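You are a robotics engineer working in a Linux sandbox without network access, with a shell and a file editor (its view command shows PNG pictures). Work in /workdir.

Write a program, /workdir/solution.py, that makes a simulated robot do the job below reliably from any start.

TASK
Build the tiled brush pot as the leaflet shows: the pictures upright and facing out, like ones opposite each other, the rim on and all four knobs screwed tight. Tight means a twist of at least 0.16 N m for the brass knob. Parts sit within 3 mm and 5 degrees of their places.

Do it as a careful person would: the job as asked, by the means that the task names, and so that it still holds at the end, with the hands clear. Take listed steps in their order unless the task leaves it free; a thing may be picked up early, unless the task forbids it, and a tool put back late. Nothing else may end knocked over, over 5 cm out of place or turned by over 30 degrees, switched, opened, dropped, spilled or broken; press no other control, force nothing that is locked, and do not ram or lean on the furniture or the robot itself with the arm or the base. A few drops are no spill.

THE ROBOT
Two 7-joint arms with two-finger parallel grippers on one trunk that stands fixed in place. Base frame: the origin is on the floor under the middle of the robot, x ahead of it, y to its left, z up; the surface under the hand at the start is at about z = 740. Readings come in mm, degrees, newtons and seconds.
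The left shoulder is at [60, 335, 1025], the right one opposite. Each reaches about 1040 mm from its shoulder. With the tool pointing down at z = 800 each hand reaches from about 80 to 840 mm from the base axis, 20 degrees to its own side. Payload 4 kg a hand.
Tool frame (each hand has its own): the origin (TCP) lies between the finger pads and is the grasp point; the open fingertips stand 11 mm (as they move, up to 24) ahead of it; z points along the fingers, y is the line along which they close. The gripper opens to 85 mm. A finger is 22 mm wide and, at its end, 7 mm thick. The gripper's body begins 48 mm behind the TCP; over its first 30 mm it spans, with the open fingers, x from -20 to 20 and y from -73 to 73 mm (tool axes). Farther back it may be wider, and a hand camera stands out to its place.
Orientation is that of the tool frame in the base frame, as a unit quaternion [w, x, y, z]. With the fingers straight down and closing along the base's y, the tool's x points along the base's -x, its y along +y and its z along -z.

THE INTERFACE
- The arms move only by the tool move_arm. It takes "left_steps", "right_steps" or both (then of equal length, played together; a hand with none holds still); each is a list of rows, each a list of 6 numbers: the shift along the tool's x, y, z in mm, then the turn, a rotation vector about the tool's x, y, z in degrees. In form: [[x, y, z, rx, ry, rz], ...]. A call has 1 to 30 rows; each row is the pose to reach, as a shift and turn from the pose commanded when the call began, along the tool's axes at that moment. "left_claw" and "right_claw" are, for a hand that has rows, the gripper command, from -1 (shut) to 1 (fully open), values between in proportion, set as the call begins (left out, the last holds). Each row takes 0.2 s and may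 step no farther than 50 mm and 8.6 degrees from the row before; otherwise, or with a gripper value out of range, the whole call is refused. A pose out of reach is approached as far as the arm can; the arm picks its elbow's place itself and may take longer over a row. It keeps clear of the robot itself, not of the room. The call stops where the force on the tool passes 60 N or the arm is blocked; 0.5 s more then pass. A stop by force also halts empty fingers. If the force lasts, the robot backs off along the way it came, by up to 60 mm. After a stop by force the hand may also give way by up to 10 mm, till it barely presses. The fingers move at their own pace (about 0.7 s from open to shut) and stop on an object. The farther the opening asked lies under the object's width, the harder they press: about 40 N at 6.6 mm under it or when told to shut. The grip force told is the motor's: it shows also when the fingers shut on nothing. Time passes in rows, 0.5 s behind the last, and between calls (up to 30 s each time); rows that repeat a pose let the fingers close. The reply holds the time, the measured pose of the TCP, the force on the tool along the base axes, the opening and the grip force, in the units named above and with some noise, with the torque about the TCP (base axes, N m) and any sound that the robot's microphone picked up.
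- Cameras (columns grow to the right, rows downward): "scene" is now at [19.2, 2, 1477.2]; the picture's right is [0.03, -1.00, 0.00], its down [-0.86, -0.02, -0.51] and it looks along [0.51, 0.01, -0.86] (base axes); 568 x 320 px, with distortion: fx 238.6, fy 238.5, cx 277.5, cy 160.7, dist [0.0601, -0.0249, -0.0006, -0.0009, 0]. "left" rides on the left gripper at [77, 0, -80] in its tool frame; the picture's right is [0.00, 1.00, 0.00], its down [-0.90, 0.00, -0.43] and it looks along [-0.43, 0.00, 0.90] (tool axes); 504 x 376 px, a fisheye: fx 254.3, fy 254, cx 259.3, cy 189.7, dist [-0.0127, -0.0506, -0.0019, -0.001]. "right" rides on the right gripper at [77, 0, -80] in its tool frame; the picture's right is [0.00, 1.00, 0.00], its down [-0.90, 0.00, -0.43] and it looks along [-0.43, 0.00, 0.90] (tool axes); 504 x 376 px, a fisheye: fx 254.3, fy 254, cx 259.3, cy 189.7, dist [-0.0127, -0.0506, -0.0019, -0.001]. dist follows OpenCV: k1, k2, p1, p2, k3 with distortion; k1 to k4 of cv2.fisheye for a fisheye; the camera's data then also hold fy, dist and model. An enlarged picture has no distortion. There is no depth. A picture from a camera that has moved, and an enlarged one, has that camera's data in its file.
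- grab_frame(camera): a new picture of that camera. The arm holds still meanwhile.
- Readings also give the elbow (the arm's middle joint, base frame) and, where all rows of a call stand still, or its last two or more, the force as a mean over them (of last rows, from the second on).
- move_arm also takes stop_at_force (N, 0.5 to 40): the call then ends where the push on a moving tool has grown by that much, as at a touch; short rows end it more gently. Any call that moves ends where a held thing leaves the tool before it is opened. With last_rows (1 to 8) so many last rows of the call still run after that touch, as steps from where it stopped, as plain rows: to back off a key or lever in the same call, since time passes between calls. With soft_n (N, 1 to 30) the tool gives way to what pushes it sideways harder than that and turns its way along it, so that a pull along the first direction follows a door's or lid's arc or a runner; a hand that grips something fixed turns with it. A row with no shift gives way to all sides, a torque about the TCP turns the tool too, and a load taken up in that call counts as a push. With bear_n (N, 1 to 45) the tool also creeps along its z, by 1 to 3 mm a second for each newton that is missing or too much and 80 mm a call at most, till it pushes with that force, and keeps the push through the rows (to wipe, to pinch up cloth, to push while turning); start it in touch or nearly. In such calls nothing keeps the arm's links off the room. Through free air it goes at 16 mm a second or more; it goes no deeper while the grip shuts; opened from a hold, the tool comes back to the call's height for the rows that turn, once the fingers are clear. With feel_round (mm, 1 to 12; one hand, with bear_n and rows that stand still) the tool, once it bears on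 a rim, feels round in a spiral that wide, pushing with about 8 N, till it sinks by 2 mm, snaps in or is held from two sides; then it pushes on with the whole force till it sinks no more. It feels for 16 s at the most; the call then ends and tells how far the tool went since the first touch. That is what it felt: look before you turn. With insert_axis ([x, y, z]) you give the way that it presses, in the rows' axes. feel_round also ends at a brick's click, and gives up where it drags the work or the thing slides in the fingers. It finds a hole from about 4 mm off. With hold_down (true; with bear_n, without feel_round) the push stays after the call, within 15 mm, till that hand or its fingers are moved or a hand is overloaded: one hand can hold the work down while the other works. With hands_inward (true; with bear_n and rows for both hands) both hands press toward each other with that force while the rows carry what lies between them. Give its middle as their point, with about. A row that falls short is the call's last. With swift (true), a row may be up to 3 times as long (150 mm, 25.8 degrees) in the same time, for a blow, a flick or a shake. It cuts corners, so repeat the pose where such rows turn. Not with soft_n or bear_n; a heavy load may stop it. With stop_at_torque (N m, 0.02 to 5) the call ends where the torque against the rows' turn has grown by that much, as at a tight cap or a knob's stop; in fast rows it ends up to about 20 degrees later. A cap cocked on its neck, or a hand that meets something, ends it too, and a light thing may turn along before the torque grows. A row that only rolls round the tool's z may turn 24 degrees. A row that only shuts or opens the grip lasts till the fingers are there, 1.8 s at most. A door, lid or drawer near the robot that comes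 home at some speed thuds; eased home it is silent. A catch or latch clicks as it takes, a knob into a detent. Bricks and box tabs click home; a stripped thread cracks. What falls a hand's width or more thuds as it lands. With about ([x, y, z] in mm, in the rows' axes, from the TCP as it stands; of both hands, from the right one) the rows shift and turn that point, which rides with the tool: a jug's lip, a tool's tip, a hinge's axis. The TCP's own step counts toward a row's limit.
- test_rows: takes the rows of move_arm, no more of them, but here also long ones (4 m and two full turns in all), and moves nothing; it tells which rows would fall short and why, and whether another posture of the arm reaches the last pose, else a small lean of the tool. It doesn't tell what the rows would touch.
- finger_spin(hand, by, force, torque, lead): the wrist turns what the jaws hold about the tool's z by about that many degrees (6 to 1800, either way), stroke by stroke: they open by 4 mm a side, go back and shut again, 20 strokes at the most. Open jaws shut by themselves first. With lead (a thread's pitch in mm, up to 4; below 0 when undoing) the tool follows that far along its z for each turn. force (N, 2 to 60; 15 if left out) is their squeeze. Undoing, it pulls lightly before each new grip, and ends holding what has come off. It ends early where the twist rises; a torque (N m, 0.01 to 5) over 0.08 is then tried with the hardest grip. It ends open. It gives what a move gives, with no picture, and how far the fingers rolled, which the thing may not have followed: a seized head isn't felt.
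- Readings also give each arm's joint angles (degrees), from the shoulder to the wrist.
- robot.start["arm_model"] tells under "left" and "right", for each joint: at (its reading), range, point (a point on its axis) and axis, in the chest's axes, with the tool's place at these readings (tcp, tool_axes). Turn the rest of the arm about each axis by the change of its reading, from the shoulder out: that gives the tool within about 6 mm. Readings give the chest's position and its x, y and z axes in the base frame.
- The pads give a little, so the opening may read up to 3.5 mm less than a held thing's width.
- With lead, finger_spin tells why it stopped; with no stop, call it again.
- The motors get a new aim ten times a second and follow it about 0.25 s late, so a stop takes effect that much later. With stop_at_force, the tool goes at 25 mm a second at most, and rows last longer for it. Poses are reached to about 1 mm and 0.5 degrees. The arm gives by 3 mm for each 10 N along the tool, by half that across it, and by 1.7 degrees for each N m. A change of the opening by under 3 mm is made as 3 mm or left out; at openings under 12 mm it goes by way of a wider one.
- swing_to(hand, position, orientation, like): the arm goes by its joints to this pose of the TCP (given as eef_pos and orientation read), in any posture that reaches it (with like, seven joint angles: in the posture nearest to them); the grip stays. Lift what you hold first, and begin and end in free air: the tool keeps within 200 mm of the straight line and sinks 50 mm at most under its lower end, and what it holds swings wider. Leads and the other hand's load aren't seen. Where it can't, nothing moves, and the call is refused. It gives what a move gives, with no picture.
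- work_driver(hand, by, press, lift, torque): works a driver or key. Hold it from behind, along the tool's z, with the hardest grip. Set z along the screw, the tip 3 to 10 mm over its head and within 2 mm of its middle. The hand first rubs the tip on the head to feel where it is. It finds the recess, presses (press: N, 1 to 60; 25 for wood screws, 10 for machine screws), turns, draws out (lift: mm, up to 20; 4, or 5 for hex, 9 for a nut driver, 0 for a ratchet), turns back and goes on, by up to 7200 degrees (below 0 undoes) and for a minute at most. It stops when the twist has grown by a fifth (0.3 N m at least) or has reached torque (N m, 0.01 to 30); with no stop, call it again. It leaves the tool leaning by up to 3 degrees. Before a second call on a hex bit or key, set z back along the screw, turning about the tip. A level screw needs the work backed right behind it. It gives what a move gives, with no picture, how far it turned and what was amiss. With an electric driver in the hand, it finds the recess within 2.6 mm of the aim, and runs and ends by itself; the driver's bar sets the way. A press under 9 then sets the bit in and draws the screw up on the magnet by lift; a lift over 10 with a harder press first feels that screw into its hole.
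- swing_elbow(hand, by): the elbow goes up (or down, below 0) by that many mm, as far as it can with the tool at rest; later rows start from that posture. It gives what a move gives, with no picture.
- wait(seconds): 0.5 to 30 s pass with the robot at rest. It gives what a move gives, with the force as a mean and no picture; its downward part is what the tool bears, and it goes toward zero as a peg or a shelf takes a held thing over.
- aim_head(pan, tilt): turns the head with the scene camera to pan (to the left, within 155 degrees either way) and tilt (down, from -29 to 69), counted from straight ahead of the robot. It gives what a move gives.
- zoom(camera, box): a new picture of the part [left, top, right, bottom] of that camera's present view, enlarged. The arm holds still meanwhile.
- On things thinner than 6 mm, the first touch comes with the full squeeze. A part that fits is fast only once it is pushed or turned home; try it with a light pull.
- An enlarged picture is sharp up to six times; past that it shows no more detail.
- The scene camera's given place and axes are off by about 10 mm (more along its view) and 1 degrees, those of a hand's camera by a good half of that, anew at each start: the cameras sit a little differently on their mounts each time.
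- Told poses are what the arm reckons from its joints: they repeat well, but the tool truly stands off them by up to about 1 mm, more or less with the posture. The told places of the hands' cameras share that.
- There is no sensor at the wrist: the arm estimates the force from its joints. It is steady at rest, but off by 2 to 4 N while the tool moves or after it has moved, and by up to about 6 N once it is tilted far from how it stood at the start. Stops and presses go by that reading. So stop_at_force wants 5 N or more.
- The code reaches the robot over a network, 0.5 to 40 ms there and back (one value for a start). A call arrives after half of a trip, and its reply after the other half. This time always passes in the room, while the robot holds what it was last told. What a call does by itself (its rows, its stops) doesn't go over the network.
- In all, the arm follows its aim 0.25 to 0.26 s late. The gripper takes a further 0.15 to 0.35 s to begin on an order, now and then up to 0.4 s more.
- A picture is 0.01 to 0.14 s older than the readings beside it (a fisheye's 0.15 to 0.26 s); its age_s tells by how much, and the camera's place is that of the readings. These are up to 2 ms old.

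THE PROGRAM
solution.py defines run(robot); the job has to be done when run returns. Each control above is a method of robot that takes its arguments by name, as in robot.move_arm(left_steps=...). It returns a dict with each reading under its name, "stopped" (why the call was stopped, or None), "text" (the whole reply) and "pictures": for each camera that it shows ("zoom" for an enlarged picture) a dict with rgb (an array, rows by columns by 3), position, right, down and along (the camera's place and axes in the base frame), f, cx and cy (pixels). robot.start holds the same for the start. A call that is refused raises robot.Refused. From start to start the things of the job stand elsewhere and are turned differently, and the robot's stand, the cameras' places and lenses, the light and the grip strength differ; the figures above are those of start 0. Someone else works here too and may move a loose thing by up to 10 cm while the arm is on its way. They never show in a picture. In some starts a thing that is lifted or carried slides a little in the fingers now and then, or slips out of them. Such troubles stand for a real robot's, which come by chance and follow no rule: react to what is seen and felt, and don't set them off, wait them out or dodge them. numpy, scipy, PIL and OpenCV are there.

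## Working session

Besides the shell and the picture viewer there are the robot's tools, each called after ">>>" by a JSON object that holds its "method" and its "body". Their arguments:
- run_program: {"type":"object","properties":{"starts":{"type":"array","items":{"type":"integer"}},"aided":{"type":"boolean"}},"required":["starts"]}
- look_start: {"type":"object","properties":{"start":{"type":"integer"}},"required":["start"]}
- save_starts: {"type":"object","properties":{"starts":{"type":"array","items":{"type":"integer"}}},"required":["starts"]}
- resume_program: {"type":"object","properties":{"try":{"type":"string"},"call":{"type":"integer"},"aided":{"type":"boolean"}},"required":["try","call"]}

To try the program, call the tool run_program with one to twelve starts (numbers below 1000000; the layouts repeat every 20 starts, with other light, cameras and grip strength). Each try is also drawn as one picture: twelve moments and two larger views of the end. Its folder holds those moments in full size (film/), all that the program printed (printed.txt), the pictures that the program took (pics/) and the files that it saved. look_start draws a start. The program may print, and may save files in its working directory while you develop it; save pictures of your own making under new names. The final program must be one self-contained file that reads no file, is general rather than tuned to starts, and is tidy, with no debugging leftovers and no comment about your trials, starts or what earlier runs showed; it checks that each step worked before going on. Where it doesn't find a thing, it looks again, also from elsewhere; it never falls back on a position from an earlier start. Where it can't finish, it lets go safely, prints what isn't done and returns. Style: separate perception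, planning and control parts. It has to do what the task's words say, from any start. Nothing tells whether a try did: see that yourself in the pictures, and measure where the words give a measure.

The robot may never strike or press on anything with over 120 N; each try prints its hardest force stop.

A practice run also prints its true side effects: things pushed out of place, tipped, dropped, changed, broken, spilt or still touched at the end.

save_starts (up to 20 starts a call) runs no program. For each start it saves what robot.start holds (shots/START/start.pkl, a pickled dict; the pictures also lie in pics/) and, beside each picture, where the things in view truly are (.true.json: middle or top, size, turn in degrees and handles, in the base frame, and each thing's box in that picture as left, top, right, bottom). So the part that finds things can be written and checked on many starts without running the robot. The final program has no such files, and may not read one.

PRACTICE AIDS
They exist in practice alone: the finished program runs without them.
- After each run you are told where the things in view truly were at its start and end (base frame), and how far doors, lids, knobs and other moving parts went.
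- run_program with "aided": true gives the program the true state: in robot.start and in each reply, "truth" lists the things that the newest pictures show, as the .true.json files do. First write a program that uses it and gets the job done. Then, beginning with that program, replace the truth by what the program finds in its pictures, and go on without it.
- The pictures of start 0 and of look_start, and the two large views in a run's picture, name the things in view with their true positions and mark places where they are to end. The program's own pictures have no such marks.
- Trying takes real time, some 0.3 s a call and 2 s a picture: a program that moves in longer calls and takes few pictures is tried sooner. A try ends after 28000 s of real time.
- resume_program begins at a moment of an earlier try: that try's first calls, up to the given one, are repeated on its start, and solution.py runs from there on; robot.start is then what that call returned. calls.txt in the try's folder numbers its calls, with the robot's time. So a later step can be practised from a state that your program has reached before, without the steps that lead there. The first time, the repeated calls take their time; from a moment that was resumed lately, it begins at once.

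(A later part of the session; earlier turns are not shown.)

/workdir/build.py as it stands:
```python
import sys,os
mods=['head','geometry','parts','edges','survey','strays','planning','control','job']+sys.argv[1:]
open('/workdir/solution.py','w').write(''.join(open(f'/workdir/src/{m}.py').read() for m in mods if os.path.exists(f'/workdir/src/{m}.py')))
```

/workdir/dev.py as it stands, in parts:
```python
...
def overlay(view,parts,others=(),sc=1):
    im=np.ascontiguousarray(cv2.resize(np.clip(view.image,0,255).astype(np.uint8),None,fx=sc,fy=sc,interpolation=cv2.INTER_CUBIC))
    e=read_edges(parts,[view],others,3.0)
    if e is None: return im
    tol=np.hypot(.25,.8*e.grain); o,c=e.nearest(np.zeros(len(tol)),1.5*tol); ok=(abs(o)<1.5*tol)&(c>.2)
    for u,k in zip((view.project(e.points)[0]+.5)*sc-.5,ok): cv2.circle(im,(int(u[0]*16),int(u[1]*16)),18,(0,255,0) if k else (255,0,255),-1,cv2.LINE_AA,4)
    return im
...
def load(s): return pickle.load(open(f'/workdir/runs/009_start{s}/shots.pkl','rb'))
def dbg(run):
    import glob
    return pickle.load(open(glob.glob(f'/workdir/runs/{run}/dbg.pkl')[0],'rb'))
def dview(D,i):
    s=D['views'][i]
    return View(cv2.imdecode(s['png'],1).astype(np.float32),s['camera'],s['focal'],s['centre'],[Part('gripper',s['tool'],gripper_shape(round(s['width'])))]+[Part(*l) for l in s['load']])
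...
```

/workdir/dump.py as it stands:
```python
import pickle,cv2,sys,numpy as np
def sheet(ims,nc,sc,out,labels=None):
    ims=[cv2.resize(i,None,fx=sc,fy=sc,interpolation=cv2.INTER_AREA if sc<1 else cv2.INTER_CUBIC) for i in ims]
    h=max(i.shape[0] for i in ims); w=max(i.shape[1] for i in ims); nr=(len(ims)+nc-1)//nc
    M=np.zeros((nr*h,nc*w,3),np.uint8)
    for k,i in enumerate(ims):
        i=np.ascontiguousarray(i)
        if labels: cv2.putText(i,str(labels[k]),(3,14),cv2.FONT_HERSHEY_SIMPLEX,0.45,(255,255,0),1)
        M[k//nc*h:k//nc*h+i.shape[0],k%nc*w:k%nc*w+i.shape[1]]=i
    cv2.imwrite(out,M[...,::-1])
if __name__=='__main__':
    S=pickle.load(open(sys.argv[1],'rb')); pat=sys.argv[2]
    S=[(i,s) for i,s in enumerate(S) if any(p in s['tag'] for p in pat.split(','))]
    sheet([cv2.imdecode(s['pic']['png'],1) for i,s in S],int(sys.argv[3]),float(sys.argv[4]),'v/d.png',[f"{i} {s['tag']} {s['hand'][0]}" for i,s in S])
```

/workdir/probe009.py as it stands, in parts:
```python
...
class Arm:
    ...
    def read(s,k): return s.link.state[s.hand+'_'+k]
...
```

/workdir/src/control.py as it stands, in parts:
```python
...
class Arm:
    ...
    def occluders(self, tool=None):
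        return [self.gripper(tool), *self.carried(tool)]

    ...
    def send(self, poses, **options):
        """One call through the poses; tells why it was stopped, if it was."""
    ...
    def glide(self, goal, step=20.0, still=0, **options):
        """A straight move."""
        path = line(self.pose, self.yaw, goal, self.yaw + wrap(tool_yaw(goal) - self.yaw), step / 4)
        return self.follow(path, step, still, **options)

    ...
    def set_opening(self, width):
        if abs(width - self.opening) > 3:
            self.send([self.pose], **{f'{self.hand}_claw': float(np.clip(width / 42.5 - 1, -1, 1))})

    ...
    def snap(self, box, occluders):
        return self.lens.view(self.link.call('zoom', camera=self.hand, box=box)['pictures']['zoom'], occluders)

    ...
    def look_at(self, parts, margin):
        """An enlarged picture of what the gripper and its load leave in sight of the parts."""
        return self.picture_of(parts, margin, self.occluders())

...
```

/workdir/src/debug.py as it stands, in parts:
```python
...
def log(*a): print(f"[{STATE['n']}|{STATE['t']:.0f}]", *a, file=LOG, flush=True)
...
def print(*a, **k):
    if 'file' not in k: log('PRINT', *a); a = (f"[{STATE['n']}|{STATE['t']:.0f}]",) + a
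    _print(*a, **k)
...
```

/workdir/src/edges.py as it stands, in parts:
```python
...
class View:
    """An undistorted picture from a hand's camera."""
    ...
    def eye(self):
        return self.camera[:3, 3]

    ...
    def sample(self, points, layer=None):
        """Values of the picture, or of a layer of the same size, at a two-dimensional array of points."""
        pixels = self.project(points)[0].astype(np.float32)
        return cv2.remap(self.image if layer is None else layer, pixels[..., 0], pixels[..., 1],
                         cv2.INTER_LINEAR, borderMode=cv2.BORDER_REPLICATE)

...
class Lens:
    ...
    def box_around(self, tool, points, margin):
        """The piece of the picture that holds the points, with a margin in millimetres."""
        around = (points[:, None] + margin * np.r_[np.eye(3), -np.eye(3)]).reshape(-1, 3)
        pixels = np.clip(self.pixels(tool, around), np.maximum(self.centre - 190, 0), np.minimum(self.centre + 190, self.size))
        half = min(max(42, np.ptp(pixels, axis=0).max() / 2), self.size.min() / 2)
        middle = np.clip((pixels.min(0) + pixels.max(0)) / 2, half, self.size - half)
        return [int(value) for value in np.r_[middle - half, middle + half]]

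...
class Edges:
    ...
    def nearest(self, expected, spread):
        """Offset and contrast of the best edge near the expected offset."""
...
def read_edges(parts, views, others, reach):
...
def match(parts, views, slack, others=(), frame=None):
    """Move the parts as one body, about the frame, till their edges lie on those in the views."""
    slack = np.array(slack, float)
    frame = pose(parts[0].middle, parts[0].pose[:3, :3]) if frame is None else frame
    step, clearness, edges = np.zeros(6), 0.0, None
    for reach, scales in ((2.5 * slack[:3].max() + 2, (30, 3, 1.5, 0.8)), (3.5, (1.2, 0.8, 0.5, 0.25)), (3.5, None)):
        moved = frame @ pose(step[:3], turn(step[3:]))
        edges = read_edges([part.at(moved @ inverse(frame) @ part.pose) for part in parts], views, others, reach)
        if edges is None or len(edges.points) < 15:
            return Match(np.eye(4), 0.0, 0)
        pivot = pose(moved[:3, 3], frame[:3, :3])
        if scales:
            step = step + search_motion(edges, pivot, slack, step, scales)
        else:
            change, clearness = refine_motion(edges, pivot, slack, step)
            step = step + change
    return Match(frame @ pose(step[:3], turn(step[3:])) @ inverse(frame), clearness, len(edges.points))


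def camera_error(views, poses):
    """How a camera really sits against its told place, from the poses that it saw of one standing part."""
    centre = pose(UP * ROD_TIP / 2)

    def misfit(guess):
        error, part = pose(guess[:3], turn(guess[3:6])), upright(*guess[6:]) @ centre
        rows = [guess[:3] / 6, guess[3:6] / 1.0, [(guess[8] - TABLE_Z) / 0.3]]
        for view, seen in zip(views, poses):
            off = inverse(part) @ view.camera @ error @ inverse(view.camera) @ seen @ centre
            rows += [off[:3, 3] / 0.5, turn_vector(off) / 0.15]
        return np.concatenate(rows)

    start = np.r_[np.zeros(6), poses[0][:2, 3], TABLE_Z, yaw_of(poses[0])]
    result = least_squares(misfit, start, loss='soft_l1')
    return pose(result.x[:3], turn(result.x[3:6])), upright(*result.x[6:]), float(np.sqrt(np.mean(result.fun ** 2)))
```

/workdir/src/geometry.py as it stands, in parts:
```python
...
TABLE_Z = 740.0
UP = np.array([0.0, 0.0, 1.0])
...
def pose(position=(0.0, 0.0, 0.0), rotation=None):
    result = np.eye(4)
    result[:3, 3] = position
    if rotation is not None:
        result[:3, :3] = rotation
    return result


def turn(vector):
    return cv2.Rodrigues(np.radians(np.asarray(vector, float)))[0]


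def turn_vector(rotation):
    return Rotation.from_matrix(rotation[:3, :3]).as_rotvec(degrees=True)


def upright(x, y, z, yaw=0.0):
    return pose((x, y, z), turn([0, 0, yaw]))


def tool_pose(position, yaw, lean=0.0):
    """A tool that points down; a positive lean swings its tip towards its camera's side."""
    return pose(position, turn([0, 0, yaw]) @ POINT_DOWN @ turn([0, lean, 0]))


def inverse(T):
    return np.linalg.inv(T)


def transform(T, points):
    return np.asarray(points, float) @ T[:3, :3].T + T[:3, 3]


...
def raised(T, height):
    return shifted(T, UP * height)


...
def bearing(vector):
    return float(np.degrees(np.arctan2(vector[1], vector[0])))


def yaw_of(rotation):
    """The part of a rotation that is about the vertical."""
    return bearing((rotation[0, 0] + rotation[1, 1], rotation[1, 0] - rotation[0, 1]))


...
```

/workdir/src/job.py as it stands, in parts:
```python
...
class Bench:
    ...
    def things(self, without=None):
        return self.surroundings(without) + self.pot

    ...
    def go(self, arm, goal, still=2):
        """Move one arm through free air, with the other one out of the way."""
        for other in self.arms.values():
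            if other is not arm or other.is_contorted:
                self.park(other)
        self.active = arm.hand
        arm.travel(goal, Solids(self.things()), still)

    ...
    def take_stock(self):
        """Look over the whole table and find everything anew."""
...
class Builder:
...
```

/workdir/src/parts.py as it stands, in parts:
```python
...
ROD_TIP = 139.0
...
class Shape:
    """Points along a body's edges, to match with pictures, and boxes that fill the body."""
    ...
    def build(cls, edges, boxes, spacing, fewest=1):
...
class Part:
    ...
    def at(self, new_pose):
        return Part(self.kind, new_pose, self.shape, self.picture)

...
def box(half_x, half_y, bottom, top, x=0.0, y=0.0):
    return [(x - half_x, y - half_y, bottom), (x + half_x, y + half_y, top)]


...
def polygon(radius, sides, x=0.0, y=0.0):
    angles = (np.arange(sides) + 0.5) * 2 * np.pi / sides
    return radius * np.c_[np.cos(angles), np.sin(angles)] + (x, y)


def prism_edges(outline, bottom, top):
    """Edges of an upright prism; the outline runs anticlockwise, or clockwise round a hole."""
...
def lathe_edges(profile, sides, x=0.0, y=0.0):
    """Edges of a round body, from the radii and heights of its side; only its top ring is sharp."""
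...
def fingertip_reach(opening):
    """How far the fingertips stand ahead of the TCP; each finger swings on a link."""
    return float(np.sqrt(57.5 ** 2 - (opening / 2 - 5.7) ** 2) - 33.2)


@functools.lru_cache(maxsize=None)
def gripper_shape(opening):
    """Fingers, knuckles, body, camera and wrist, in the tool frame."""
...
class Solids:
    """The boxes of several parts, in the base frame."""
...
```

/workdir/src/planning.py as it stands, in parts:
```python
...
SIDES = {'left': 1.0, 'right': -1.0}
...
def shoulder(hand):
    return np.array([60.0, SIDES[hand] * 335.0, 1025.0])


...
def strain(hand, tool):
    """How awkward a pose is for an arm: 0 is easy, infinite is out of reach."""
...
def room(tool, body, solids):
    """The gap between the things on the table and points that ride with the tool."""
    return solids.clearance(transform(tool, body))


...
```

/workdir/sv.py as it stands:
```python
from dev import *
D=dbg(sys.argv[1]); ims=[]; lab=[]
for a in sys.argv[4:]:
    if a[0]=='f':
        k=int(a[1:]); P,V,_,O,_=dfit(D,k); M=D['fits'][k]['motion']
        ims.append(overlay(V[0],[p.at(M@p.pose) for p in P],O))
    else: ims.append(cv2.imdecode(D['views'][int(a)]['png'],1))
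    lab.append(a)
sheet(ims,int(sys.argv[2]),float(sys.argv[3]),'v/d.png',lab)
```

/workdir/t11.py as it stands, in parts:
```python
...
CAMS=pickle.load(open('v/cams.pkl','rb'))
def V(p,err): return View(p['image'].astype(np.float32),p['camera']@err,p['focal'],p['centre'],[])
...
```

View /workdir/v/d.png

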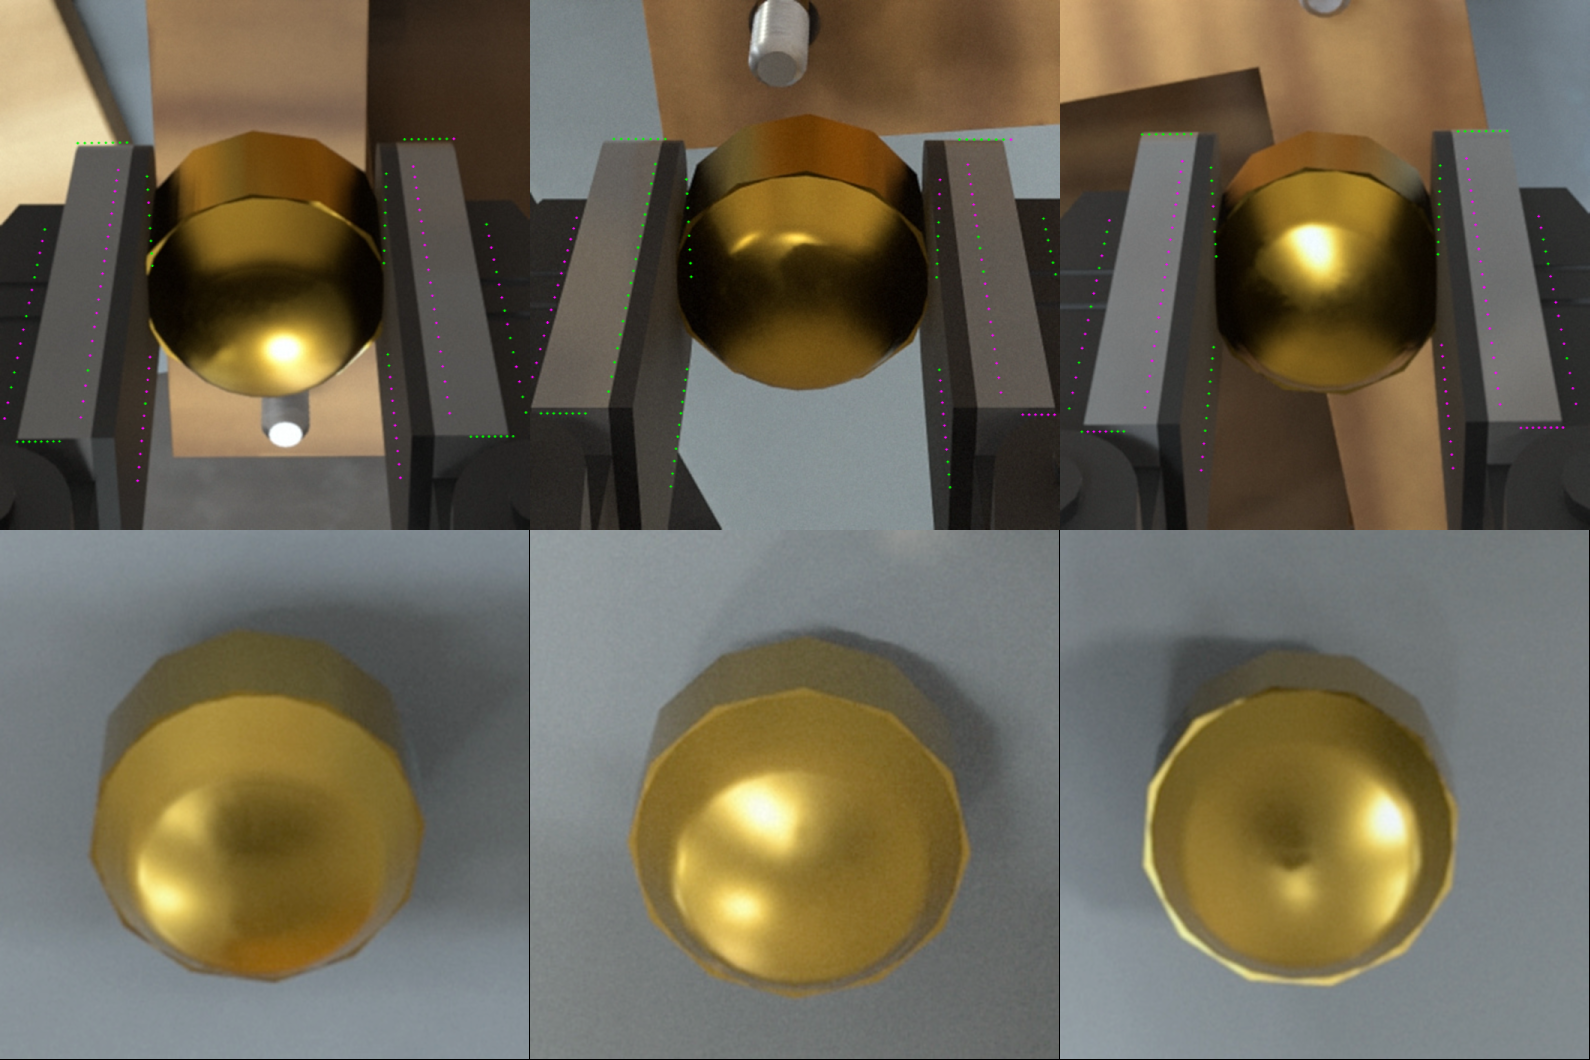

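```bash
cd /workdir; cat > src/exp1.py <<'E'
def _run(robot):
    b = Builder(robot).bench
    b.take_stock()
    for hand in ('right', 'left'):
        arm = b.arms[hand]
        knobs = sorted([p for p in b.loose if p.kind == 'knob'], key=lambda k: np.linalg.norm(k.pose[:2, 3] - (480, -250)))
        knob = knobs[0]
        c = knob.pose[:3, 3]
        b.go(arm, tool_pose(c + UP * 200, bearing(c - shoulder(hand)) + SIDES[hand] * 170))
        for w in (85, 60, 38, 20, 5):
            arm.set_opening(w); arm.send([arm.pose] * 3)
            pts = transform(arm.pose, [(x, s * (w / 2 + 8), z) for x in (-11, 11) for s in (-1, 1) for z in (fingertip_reach(w), fingertip_reach(w) - 38)])
            v = arm.snap(arm.lens.box_around(arm.pose, pts, 8), arm.occluders()); log('TAG fingers', hand, w, v.id)
        arm.set_opening(60)
        for wound in (30, 120, 210, 300):
            t = tool_pose(c + UP * 45, bearing(c - shoulder(hand)) + SIDES[hand] * wound)
            if np.isfinite(strain(hand, t)):
                b.go(arm, raised(t, 120)); arm.glide(t, still=2); v = arm.look_at([knob], 10); log('TAG knob', hand, wound, v.id); arm.glide(raised(t, 120))
        if hand == 'right':
            arm.set_opening(85)
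            for lean in (-30, -50):
                t = tool_pose(c + UP * 40, bearing(c - shoulder(hand)) + SIDES[hand] * 180 + 180 * 0, -lean)
                for wound in range(20, 340, 20):
                    t = tool_pose(c + UP * 45, bearing(c - shoulder(hand)) + SIDES[hand] * wound, lean) @ pose((0, 0, -15))
                    if strain(hand, t) < 2 and room(t, arm.body, Solids(b.things())) > 15 and transform(t, arm.body)[:, 2].min() > 750:
                        b.go(arm, raised(t, 150)); arm.glide(t, still=2); v = arm.look_at([knob], 10); log('TAG side', hand, lean, wound, v.id); arm.glide(raised(t, 150)); break
E
python build.py debug exp1
```

```text
(no output)
```

>>> {"method": "run_program", "body": {"starts": [2], "aided": true}}

```text
start 2: the program ran to its end; ended at 163 s after 95 calls; force stops 0; side effects: none; picture: runs/013_start2/film.png
truly, at the start (base frame, mm): pot base middle [408.0, 59.0, 809.0], turned -124.0 degrees; grooved post middle [354.0, 230.0, 804.0], turned -94.0 degrees; tall fish tile middle [368.0, -253.0, 802.0], turned -81.0 degrees; grooved post middle [416.0, 226.0, 804.0], turned -4.0 degrees; tall flower tile middle [429.0, -243.0, 802.0], turned -81.0 degrees; grooved post middle [478.0, 222.0, 804.0], turned -94.0 degrees; tall fish tile middle [490.0, -233.0, 802.0], turned -81.0 degrees; grooved post middle [540.0, 218.0, 804.0], turned 176.0 degrees; tall flower tile middle [551.0, -223.0, 802.0], turned -81.0 degrees; square rim middle [662.0, 330.0, 746.0], turned -84.0 degrees; brass knob middle [652.0, -292.0, 749.0], turned -81.0 degrees; brass knob middle [525.0, -77.0, 749.0], turned 78.0 degrees; brass knob middle [651.0, -176.0, 749.0], turned -120.0 degrees; brass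 knob middle [563.0, -336.0, 749.0], turned 65.0 degrees; peg stand middle [447.0, 224.0, 757.0], turned -94.0 degrees; tile rack middle [459.0, -238.0, 759.0], turned -81.0 degrees
truly, at the end (base frame, mm): pot base middle [408.0, 59.0, 809.0], turned -124.0 degrees; grooved post middle [354.0, 230.0, 804.0], turned -94.0 degrees; tall fish tile middle [368.0, -253.0, 802.0], turned -81.0 degrees; grooved post middle [416.0, 226.0, 804.0], turned -4.0 degrees; tall flower tile middle [429.0, -243.0, 802.0], turned -81.0 degrees; grooved post middle [478.0, 222.0, 804.0], turned -94.0 degrees; tall fish tile middle [490.0, -233.0, 802.0], turned -81.0 degrees; grooved post middle [540.0, 218.0, 804.0], turned 176.0 degrees; tall flower tile middle [551.0, -223.0, 802.0], turned -81.0 degrees; square rim middle [662.0, 330.0, 746.0], turned -84.0 degrees; brass knob middle [652.0, -292.0, 749.0], turned -81.0 degrees; brass knob middle [525.0, -77.0, 749.0], turned 78.0 degrees; brass knob middle [651.0, -176.0, 749.0], turned -120.0 degrees; brass knob middle [563.0, -336.0, 749.0], turned 65.0 degrees; tile rack middle [459.0, -238.0, 759.0], turned -81.0 degrees; unfired yellow dish middle [334.0, 590.0, 750.0], turned -83.0 degrees
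Traceback (most recent call last):
  File "solution.py", line 1602, in run
    try: _run(robot)
         ~~~~^^^^^^^
  File "solution.py", line 1615, in _run
    b.go(arm, tool_pose(c + UP * 200, bearing(c - shoulder(hand)) + SIDES[hand] * 170))
    ~~~~^^^^^^^^^^^^^^^^^^^^^^^^^^^^^^^^^^^^^^^^^^^^^^^^^^^^^^^^^^^^^^^^^^^^^^^^^^^^^^^
  File "solution.py", line 1263, in go
    self.park(other)
    ~~~~~~~~~^^^^^^^
  File "solution.py", line 1273, in park
    arm.travel(goal, Solids(self.things()), still=0)
    ~~~~~~~~~~^^^^^^^^^^^^^^^^^^^^^^^^^^^^^^^^^^^^^^
  File "solution.py", line 1162, in travel
    raise Mishap(f'the {self.hand} arm did not arrive: {stopped or "out of reach"}')
<run_path>.Mishap: the right arm did not arrive: out of reach

end t 163.2 calls 95 pictures 37 cpu 8
```

```bash
cd /workdir; grep -n "TAG" runs/013_start2/log.txt; tail -32 runs/013_start2/log.txt | cut -c1-260
```

```text
69:[56|100] TAG fingers right 85 26
72:[59|102] TAG fingers right 60 27
75:[62|104] TAG fingers right 38 28
78:[65|106] TAG fingers right 20 29
81:[68|108] TAG fingers right 5 30
85:[72|117] TAG knob right 30 31
89:[76|125] TAG knob right 120 32
93:[80|133] TAG knob right 210 33
97:[84|141] TAG knob right 300 34
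102:[89|152] TAG side right -30 200 35
106:[93|159] TAG side right -50 240 36
[82|139]       move_a r 16 {} [ 563.  -338.5  905. ] F [ 0.7 -1.2 -0.9] w 59.6 j [ 37  52  76  89 -51  79 -76] 
[83|141]       move_a r 9 {} [ 562.8 -337.3  784.4] F [ 1.6 -1.2 -2.2] w 59.6 j [ 35  62  68  95 -62  68 -70] 
[84|141] TAG knob right 300 34
[85|143]       move_a r 8 {} [ 563.6 -338.6  905.9] F [ 1.8 -0.8 -0.9] w 59.6 j [ 37  53  77  88 -52  81 -77] 
[86|145]       move_a r 1 {'right_claw': 1.0} [ 563.6 -338.6  904.7] F [ 2.2 -1.1 -0.4] w 85.2 j [ 37  53  77  88 -52  80 -77] 
[87|149]       move_a r 18 {} [ 569.  -340.5  948.3] F [ 0.  -0.4  0. ] w 85.2 j [  8  59  44  44 -36 116   0] 
[88|152]       move_a r 11 {} [ 570.4 -339.5  798. ] F [ 0.9 -1.3 -0.5] w 85.2 j [  9  67  40  54 -37  99   5] 
[89|152] TAG side right -30 200 35
[90|154]       move_a r 9 {} [ 570.3 -340.6  947.8] F [ 1.6 -0.1 -2.5] w 85.2 j [  7  58  43  43 -35 116   0] 
[91|156]       move_a r 10 {} [ 568.4 -348.2  944.9] F [ 1.5 -2.6  0.4] w 85.2 j [-17  59   7  47 -37 113 -39] 
[92|159]       move_a r 11 {} [ 568.4 -347.3  794.3] F [ 0.1 -0.7  0.8] w 85.2 j [-17  71   7  51 -35 100 -31] 
[93|159] TAG side right -50 240 36
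[94|162]       move_a r 9 {} [ 568.4 -348.5  945.5] F [-0.4  0.4 -0.8] w 85.2 j [-17  59   6  47 -36 113 -39] 
[95|163]       move_a r 25 {} [ 536.6 -371.8  964.2] F [ 2.  -2.1 -1. ] w 85.2 j [-23  60 -25  42  -1 117 -35] 
[95|163]    ! move_arm ['right hand out of reach, approached as far as the arm can: row 4 (row 4: joint 6 at its end (1 is at the shoulder); short by 4.0 mm and 2.0 degrees)']
[95|163] Traceback (most recent call last):
  File "solution.py", line 1602, in run
    try: _run(robot)
         ~~~~^^^^^^^
  File "solution.py", line 1615, in _run
    b.go(arm, tool_pose(c + UP * 200, bearing(c - shoulder(hand)) + SIDES[hand] * 170))
    ~~~~^^^^^^^^^^^^^^^^^^^^^^^^^^^^^^^^^^^^^^^^^^^^^^^^^^^^^^^^^^^^^^^^^^^^^^^^^^^^^^^
  File "solution.py", line 1263, in go
    self.park(other)
    ~~~~~~~~~^^^^^^^
  File "solution.py", line 1273, in park
    arm.travel(goal, Solids(self.things()), still=0)
    ~~~~~~~~~~^^^^^^^^^^^^^^^^^^^^^^^^^^^^^^^^^^^^^^
  File "solution.py", line 1162, in travel
    raise Mishap(f'the {self.hand} arm did not arrive: {stopped or "out of reach"}')
<run_path>.Mishap: the right arm did not arrive: out of reach
```

```bash
cd /workdir; python sv.py 013_start2 4 0.78 26 27 28 29 30 31 32 33 34 35 36
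```

```text
(no output)
```

View /workdir/v/d.png

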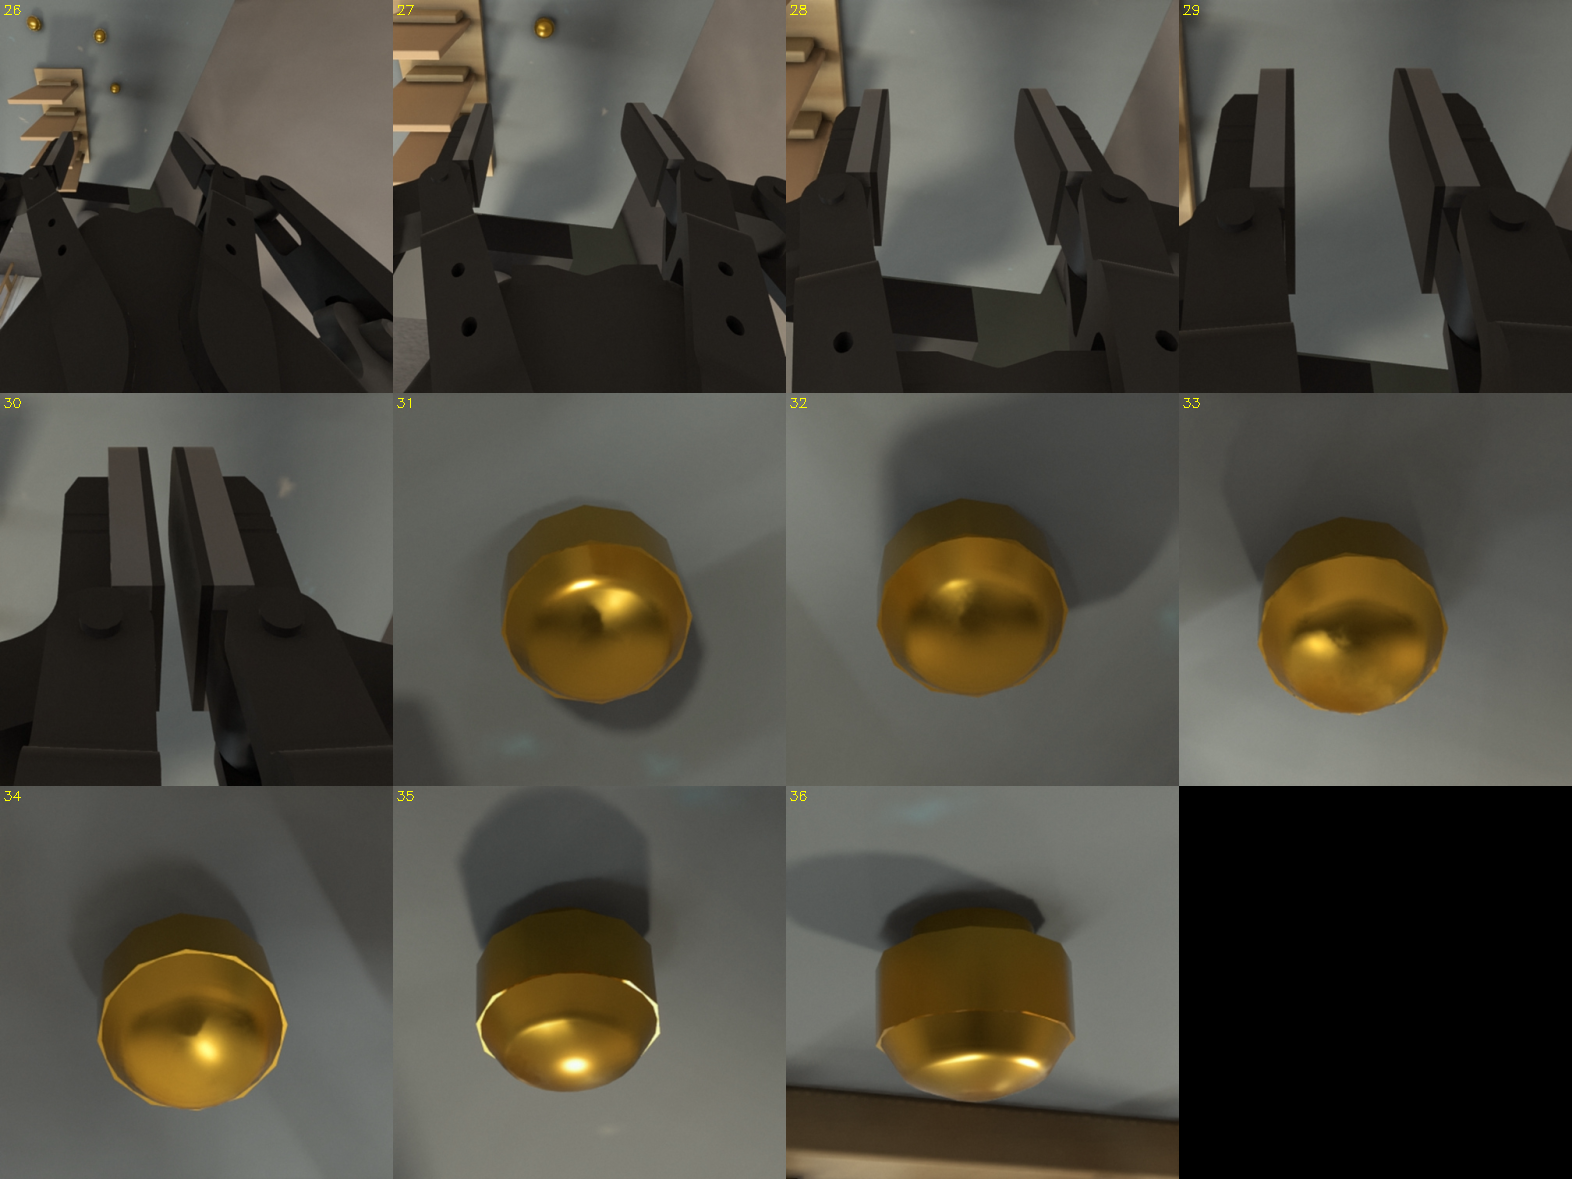

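```bash
cd /workdir; cat > t12.py <<'E'
from t11 import *
D=dbg('013_start2')
ims=[]
for i in range(26,31):
    vi=D['views'][i]; T=vi['tool']; v=dview(D,i); w=vi['width']; tip=fingertip_reach(w)
    out=[]
    for s in (-1,1):
        y,z=np.meshgrid(np.arange(w/2-3,w/2+11,.05),np.arange(tip-33,tip-15,.5))
        g=v.sample(transform(T,np.dstack([np.full(y.shape,11.),s*y,z]))).mean((0,2)); d=ndimage.gaussian_filter1d(g,3,order=1)
        a=np.argmax(d[40:150])+40; b=np.argmin(d[a:])+a
        yy,zz=np.meshgrid(np.arange(y[0,a]+1,y[0,b]-1,.5),np.arange(tip-42,tip+3,.05))
        g=v.sample(transform(T,np.dstack([np.full(yy.shape,11.),s*yy,zz]))).mean((1,2)); d=np.abs(ndimage.gaussian_filter1d(g,3,order=1))
        out+=[y[0,a]-w/2,y[0,b]-w/2,zz[np.argmax(d[20:140])+20,0]-tip,zz[np.argmax(d[700:])+700,0]-tip]
    print(w,np.array(out), 'mean in/out',(out[0]+out[4])/2,(out[1]+out[5])/2)
E
python t12.py
```

```text
85.2 [  0.6    5.8  -37.8   -3.55   2.3    7.5  -37.8    1.4 ] mean in/out 1.449999999999747 6.6499999999994515
60.4 [  0.45   5.55 -37.55  -3.8    2.4    7.5  -37.65  -3.9 ] mean in/out 1.4250000000000647 6.525000000000134
38.4 [  0.45   5.5  -37.65  -3.65   2.45   7.5  -37.7   -4.  ] mean in/out 1.4500000000000632 6.500000000000135
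20.0 [  0.65   5.65 -37.7   -3.75   2.75   7.75 -37.7   -4.  ] mean in/out 1.6999999999999833 6.6999999999999655
4.4 [  0.55   5.65 -37.7   -3.7    2.7    7.7  -37.7   -3.8 ] mean in/out 1.625000000000004 6.675000000000008
```

```bash
cd /workdir; cat > t12.py <<'E'
from t11 import *
def measure(vs,w):
    tip=fingertip_reach(w); out=[]
    for s in (-1,1):
        y,z=np.meshgrid(np.arange(w/2-3,w/2+11,.05),np.arange(tip-33,tip-15,.5))
        g=np.mean([v.sample(transform(T,np.dstack([np.full(y.shape,11.),s*y,z]))).mean((0,2)) for v,T in vs],0); d=ndimage.gaussian_filter1d(g,3,order=1)
        a=np.argmax(d[40:150])+40; b=np.argmin(d[a:a+130])+a
        yy,zz=np.meshgrid(np.arange(y[0,a]+1,y[0,b]-1,.5),np.arange(tip-42,tip+3,.05))
        g=np.mean([v.sample(transform(T,np.dstack([np.full(yy.shape,11.),s*yy,zz]))).mean((1,2)) for v,T in vs],0); d=np.abs(ndimage.gaussian_filter1d(g,3,order=1))
        out+=[y[0,a]-w/2,y[0,b]-w/2,zz[np.argmax(d[20:140])+20,0]-tip,zz[np.argmax(d[700:])+700,0]-tip]
    o=np.array(out); return np.array([(o[0]+o[4])/2,(o[1]+o[5])/2,(o[4]-o[0])/2,(o[2]+o[6])/2,o[3],o[7]])
if __name__=='__main__':
  D=dbg('013_start2')
  for ids in ((0,1,2,3),(4,5,6,7)):
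    print(D['views'][ids[0]]['hand'],measure([(dview(D,i),D['views'][i]['tool']) for i in ids],85.1))
  for c in CAMS:
    print(c['name'],measure([(V(p,c['err']),p['tool']) for p in c['sur']],85.1),c['err'][:3,3],turn_vector(c['err']))
  for hand in ('left','right'):
        F=[f for f in D['fits'] if f['who']=='calibrate' and D['views'][f['views'][0]]['hand']==hand]
        cal=[dview(D,f['views'][0]) for f in F]; poses=[f['motion']@f['parts'][0][1] for f in F]
        err,bp,mis=camera_error(cal,poses); print(hand,err[:3,3],turn_vector(err),bp[:3,3])
E
python t12.py
```

```text
left [  2.2    7.6    0.   -37.17   1.05  -2.6 ]
right [  1.72   6.92  -0.87 -37.57  -4.4   -3.3 ]
1l [  1.7    6.87  -0.45 -37.    -2.1   -3.05] [-0.48  0.64 -6.09] [0.06 0.21 0.6 ]
1r [  1.67   6.8    0.97 -37.05  -2.2   -2.6 ] [ 1.58 -6.47 -5.88] [-0.   -0.19 -0.27]
2l [  1.97   7.3    0.07 -37.3   -3.25  -2.75] [-0.44 -0.68 -2.22] [0.15 0.25 0.31]
2r [  1.62   6.8   -0.77 -38.05  -2.8   -3.  ] [-9.96  5.76  1.07] [ 0.44 -0.03  0.35]
3l [  1.52   6.67  -0.02 -37.65  -3.7   -3.75] [ 1.74 -3.58 -6.25] [-0.5   0.05 -0.22]
3r [  1.77   7.02   1.47 -37.4   -4.2   -3.9 ] [-0.58  2.93 -5.93] [-0.24  0.7   0.4 ]
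4l [  2.2    7.35  -0.05 -36.45  -1.65  -1.8 ] [-1.07  1.12 -7.6 ] [-0.25 -0.37 -0.36]
4r [  1.35   6.62  -1.   -38.47  -4.6   -4.65] [ 5.67  1.26 -3.25] [0.45 0.4  0.14]
8l [  1.95   7.1    0.35 -37.05  -2.6   -2.75] [-1.74  0.67 -1.45] [0.   0.27 0.04]
8r [  2.17   7.4   -1.12 -36.95   2.65  -1.95] [5.75 1.66 1.26] [-0.16  0.33  0.4 ]
12l [  1.8    7.07   0.35 -37.35  -3.7   -2.85] [-1.15  2.47 -1.53] [ 0.1   0.44 -0.12]
12r [  2.77   7.97  -0.32 -40.7   -1.75  -1.55] [ 5.8  -3.48  8.26] [0.03 0.62 0.3 ]
0l* [  1.47   6.8   -0.02 -37.67  -3.5   -3.6 ] [  1.49  -6.62 -11.56] [-0.45 -0.22  0.64]
0r* [  2.12   7.37   0.67 -36.35  -2.1   -1.25] [ 2.84  4.12 -9.49] [-0.14 -0.28  0.02]
1l* [  1.72   6.92  -0.37 -37.4   -2.65  -3.2 ] [-0.57  0.77 -6.46] [0.06 0.25 0.46]
1r* [  1.52   6.67   0.87 -37.25  -2.5   -3.1 ] [ 1.76 -6.54 -5.86] [-0.02 -0.21 -0.21]
left [-0.24 -0.97 -2.41] [0.13 0.22 0.42] [408.05  59.8  739.93]
right [-9.95  5.86  0.97] [ 0.49 -0.05  0.32] [408.33  58.05 739.97]
```

```bash
cd /workdir; python - <<'E'
p='src/parts.py'; s=open(p).read()
s=s.replace('''@functools.lru_cache(maxsize=None)
def gripper_shape''','''def pads_shape(opening):
    """The edges of the finger pads that the hand's own camera sees, in the tool frame."""
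    tip, half, side = fingertip_reach(opening), opening / 2, np.array([1.0, 0.0, 0.0])
    lines = [((11, 1.65, -36), (11, 1.65, -6)), ((11, 6.75, -36), (11, 6.75, -14)), ((11, 2.5, -37.5), (11, 6, -37.5)),
             ((11, 1, -2.9), (11, 6, -2.9)), ((-6, 0, 0), (6, 0, 0)), ((-11, 0, -22), (-11, 0, -6))]
    edges = [(*((np.array(line) + (0, half, tip)) * (1, sign, 1)), side, side, True) for line in lines for sign in (-1, 1)]
    return Shape.build(edges, np.zeros((0, 2, 3)), 1.5, fewest=8)


@functools.lru_cache(maxsize=None)
def gripper_shape''')
open(p,'w').write(s)
p='src/edges.py'; s=open(p).read()
i=s.index('def camera_error')
s=s[:i]+'''def camera_error(base_sightings, pad_sightings=()):
    """How a camera really sits against its told place, and where the pot's base stands.

    A sighting is the camera's told pose and the pose of the thing in the camera's frame. The base fixes
    the far view; the finger pads, sighted in the tool frame, fix the near one.
    """
    centre = pose(UP * ROD_TIP / 2)

    def misfit(guess):
        error, base = pose(guess[:3], turn(guess[3:6])), upright(*guess[6:]) @ centre
        rows = [guess[:3] / 6, guess[3:6] / 1.0, [(guess[8] - TABLE_Z) / 0.3]]
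        for camera, seen in base_sightings:
            off = inverse(base) @ camera @ error @ seen @ centre
            rows += [off[:3, 3] / 0.5, turn_vector(off) / 0.15]
        for camera, seen in pad_sightings:
            off = camera @ error @ seen
            rows += [off[:3, 3] / 0.06, turn_vector(off) / 0.3]
        return np.concatenate(rows)

    first = base_sightings[0][0] @ base_sightings[0][1]
    result = least_squares(misfit, np.r_[np.zeros(6), first[:2, 3], TABLE_Z, yaw_of(first)], loss='soft_l1')
    return pose(result.x[:3], turn(result.x[3:6])), upright(*result.x[6:]), float(np.sqrt(np.mean(result.fun ** 2)))
'''
s=s.replace("frame = pose(parts[0].middle, parts[0].pose[:3, :3]) if frame is None else frame","frame = pose(parts[0].middle, parts[0].pose[:3, :3]) if frame is None else frame")
open(p,'w').write(s)
E
cat > t12.py <<'E'
from dev import *
CAMS=pickle.load(open('v/cams.pkl','rb'))
def V(p,err): return View(p['image'].astype(np.float32),p['camera']@err,p['focal'],p['centre'],[])
S=pads_shape(85.1); res=[]
for c in CAMS:
    bs=[(p['camera'],inverse(p['camera'])@q) for p,q in zip(c['cal'],c['poses'])]
    e0,b0,m0=camera_error(bs)
    vs=[V(dict(p,camera=inverse(p['tool'])@p['camera']),e0) for p in c['sur']]
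    m=match([Part('f',np.eye(4),S)],vs,(2,2,2,.7,.7,.7),frame=np.eye(4))
    told=vs[0].camera@inverse(e0)
    e1,b1,m1=camera_error(bs,[(told,inverse(vs[0].camera)@m.motion)])
    ed=read_edges([Part('f',m.motion,S)],vs,(),3); o,cn=ed.nearest(np.zeros(len(ed.points)),2*ed.tolerance)
    print(c['name'],round(m.support,2),m.motion[:3,3],turn_vector(m.motion),'| err',e1[:3,3],turn_vector(e1),'base',b1[:3,3]-b0[:3,3],round(m0,2),round(m1,2)); res.append(np.r_[m.motion[:3,3],turn_vector(m.motion)])
print(np.mean(res,0),np.std(res,0))
E
python t12.py
```

```text
1l 0.72 [ 0.08 -0.41  0.11] [-0.12 -0.33  0.07] | err [ 0.01  0.81 -6.17] [0.08 0.16 0.58] base [0.03 0.01 0.05] 0.55 0.59
1r 0.66 [0.02 0.94 0.22] [ 0.23 -0.1   0.12] | err [ 0.23 -6.37 -6.07] [-0.    0.   -0.36] base [ 0.01 -0.02  0.12] 0.53 0.7
2l 0.6 [ 0.66 -0.04 -0.69] [-0.16 -0.38 -0.26] | err [-0.22 -0.21 -1.4 ] [0.25 0.19 0.42] base [ 0.09 -0.09 -0.51] 0.4 0.62
2r 0.59 [ 0.18 -0.66 -0.63] [-0.05 -0.    0.14] | err [-9.21  5.69  1.68] [ 0.46 -0.11  0.3 ] base [ 0.06  0.05 -0.41] 0.57 0.7
3l 0.73 [-0.21 -0.02 -0.42] [-0.04 -0.35 -0.04] | err [ 1.79 -3.98 -5.95] [-0.52  0.04 -0.2 ] base [ 0.04 -0.01 -0.28] 0.39 0.46
3r 0.55 [ 0.22  1.45 -0.63] [ 0.04 -0.12 -0.08] | err [-2.33  2.9  -5.29] [-0.21  0.87  0.36] base [ 0.32  0.01 -0.46] 0.34 0.91
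4l 0.72 [ 0.79 -0.12 -0.06] [-0.04 -0.41 -0.08] | err [-0.86  2.   -7.29] [-0.14 -0.4  -0.32] base [ 0.06 -0.02 -0.04] 0.43 0.61
4r 0.63 [-0.31 -1.01 -0.96] [ 0.07 -0.22  0.12] | err [ 6.88  0.51 -2.49] [0.41 0.28 0.14] base [ 0.02  0.08 -0.68] 0.43 0.83
8l 0.75 [ 0.43  0.32 -0.24] [ 0.01 -0.31  0.02] | err [-2.17  1.05 -1.09] [0.06 0.33 0.01] base [-0.01 -0.08 -0.15] 0.42 0.51
8r 0.65 [ 0.83 -0.95 -0.39] [ 0.11 -0.18  0.16] | err [6.81 2.4  1.91] [-0.06  0.24  0.39] base [ 0.1   0.25 -0.23] 0.52 0.88
12l 0.58 [ 0.32  0.27 -0.6 ] [ 0.13 -0.32 -0.16] | err [-1.4   2.57 -0.88] [ 0.14  0.45 -0.05] base [-0.02 -0.11 -0.44] 0.47 0.58
12r 0.52 [ 1.57 -0.06 -0.82] [ 0.03  0.05 -0.2 ] | err [ 6.02 -2.11  9.52] [0.22 0.57 0.41] base [ 0.24  0.04 -0.46] 0.76 1.18
0l* 0.69 [-0.12  0.01 -0.39] [-0.07 -0.27  0.08] | err [  1.41  -6.93 -11.25] [-0.46 -0.21  0.6 ] base [ 0.01 -0.03 -0.25] 0.56 0.57
0r* 0.66 [0.75 0.66 0.13] [-0.02 -0.39 -0.16] | err [ 2.17  5.02 -9.35] [-0.04 -0.24  0.1 ] base [0.07 0.01 0.05] 0.41 0.69
1l* 0.71 [ 0.11 -0.38 -0.31] [ 0.04 -0.23  0.02] | err [-0.08  0.79 -6.15] [0.08 0.19 0.47] base [ 0.04 -0.04 -0.2 ] 0.51 0.56
1r* 0.68 [-0.2   0.86  0.14] [ 0.2  -0.19  0.21] | err [ 0.41 -6.71 -6.05] [-0.05 -0.   -0.36] base [ 0.07 -0.06  0.09] 0.44 0.63
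[ 0.32  0.05 -0.35  0.02 -0.23 -0.  ] [0.48 0.66 0.36 0.1  0.13 0.14]
```

```bash
cd /workdir; cat > t12.py <<'E'
from dev import *
D=dbg('013_start2')
F=[f for f in D['fits'] if f['who']=='calibrate' and D['views'][f['views'][0]]['hand']=='right']
bs=[(D['views'][f['views'][0]]['camera'],inverse(D['views'][f['views'][0]]['camera'])@f['motion']@f['parts'][0][1]) for f in F]
e0,b0,m0=camera_error(bs)
v=dview(D,26); T=D['views'][26]['tool']; v.hand=[]; v.camera=inverse(T)@v.camera
m=match([Part('f',np.eye(4),pads_shape(85.2))],[v],(2,2,2,.7,.7,.7),frame=np.eye(4)); print(m.support,m.motion[:3,3],turn_vector(m.motion))
e1,b1,m1=camera_error(bs,[(v.camera@inverse(e0),inverse(v.camera)@m.motion)])
def kshape(R=11,z0=3.5,z1=13.5,rf=7,dome=None,foot=True):
    dome=dome or [(10.3,z1),(8.6,z1+3),(6.5,z1+4.3),(3.5,z1+5.1),(.3,19)]
    e=prism_edges(polygon(R,12),z0,z1)+lathe_edges(dome,24)+([x for x in prism_edges(polygon(rf,24),0,z0)] if foot else [])
    return Shape.build(e,[box(10,4.5,z0,z1),box(4.5,10,z0,z1),box(7.4,7.4,z0,z1+1),box(5.5,5.5,0,17),box(3,3,0,18.5)],1.2)
def best(v,S,slack=(3,3,.05,.05,.05,5)):
    ms=[(match([k:=Part('knob',upright(563,-336,740,y),S)],[v],slack),k) for y in (0,10,20)]
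    m,k=max(ms,key=lambda a:a[0].support); return k.at(m.motion@k.pose),m.support
if __name__=='__main__':
  S=kshape(); ims=[]
  for name,e in (('base',np.eye(4)),('fing',inverse(e0)@e1)):
    for i in range(31,37):
        v=dview(D,i); v.camera=v.camera@e; k,s=best(v,S); print(name,i,k.pose[:3,3],round(yaw_of(k.pose)%30,1),round(s,2))
        if name=='fing': ims.append(overlay(v,[k],(),2)[200:850,200:850])
  sheet(ims,3,.8,'v/d.png')
E
python t12.py
```

```text
0.7720537444394016 [-0.25  0.91 -0.28] [ 0.21 -0.19  0.23]
base 31 [ 563.23 -336.81  740.  ] 19.5 0.52
base 32 [ 563.13 -337.12  740.  ] 19.8 0.53
base 33 [ 563.18 -337.1   740.  ] 19.4 0.56
base 34 [ 563.04 -336.76  739.99] 20.1 0.55
base 35 [ 562.95 -337.45  739.99] 21.9 0.49
base 36 [ 562.29 -336.5   740.  ] 19.4 0.36
fing 31 [ 562.45 -337.34  740.  ] 19.8 0.53
fing 32 [ 562.61 -336.34  740.  ] 19.8 0.51
fing 33 [ 563.94 -336.58  740.  ] 21.1 0.55
fing 34 [ 563.53 -337.56  739.99] 19.4 0.53
fing 35 [ 563.72 -336.74  739.99] 18.1 0.43
fing 36 [ 563.59 -336.66  739.99] 25.1 0.32
```

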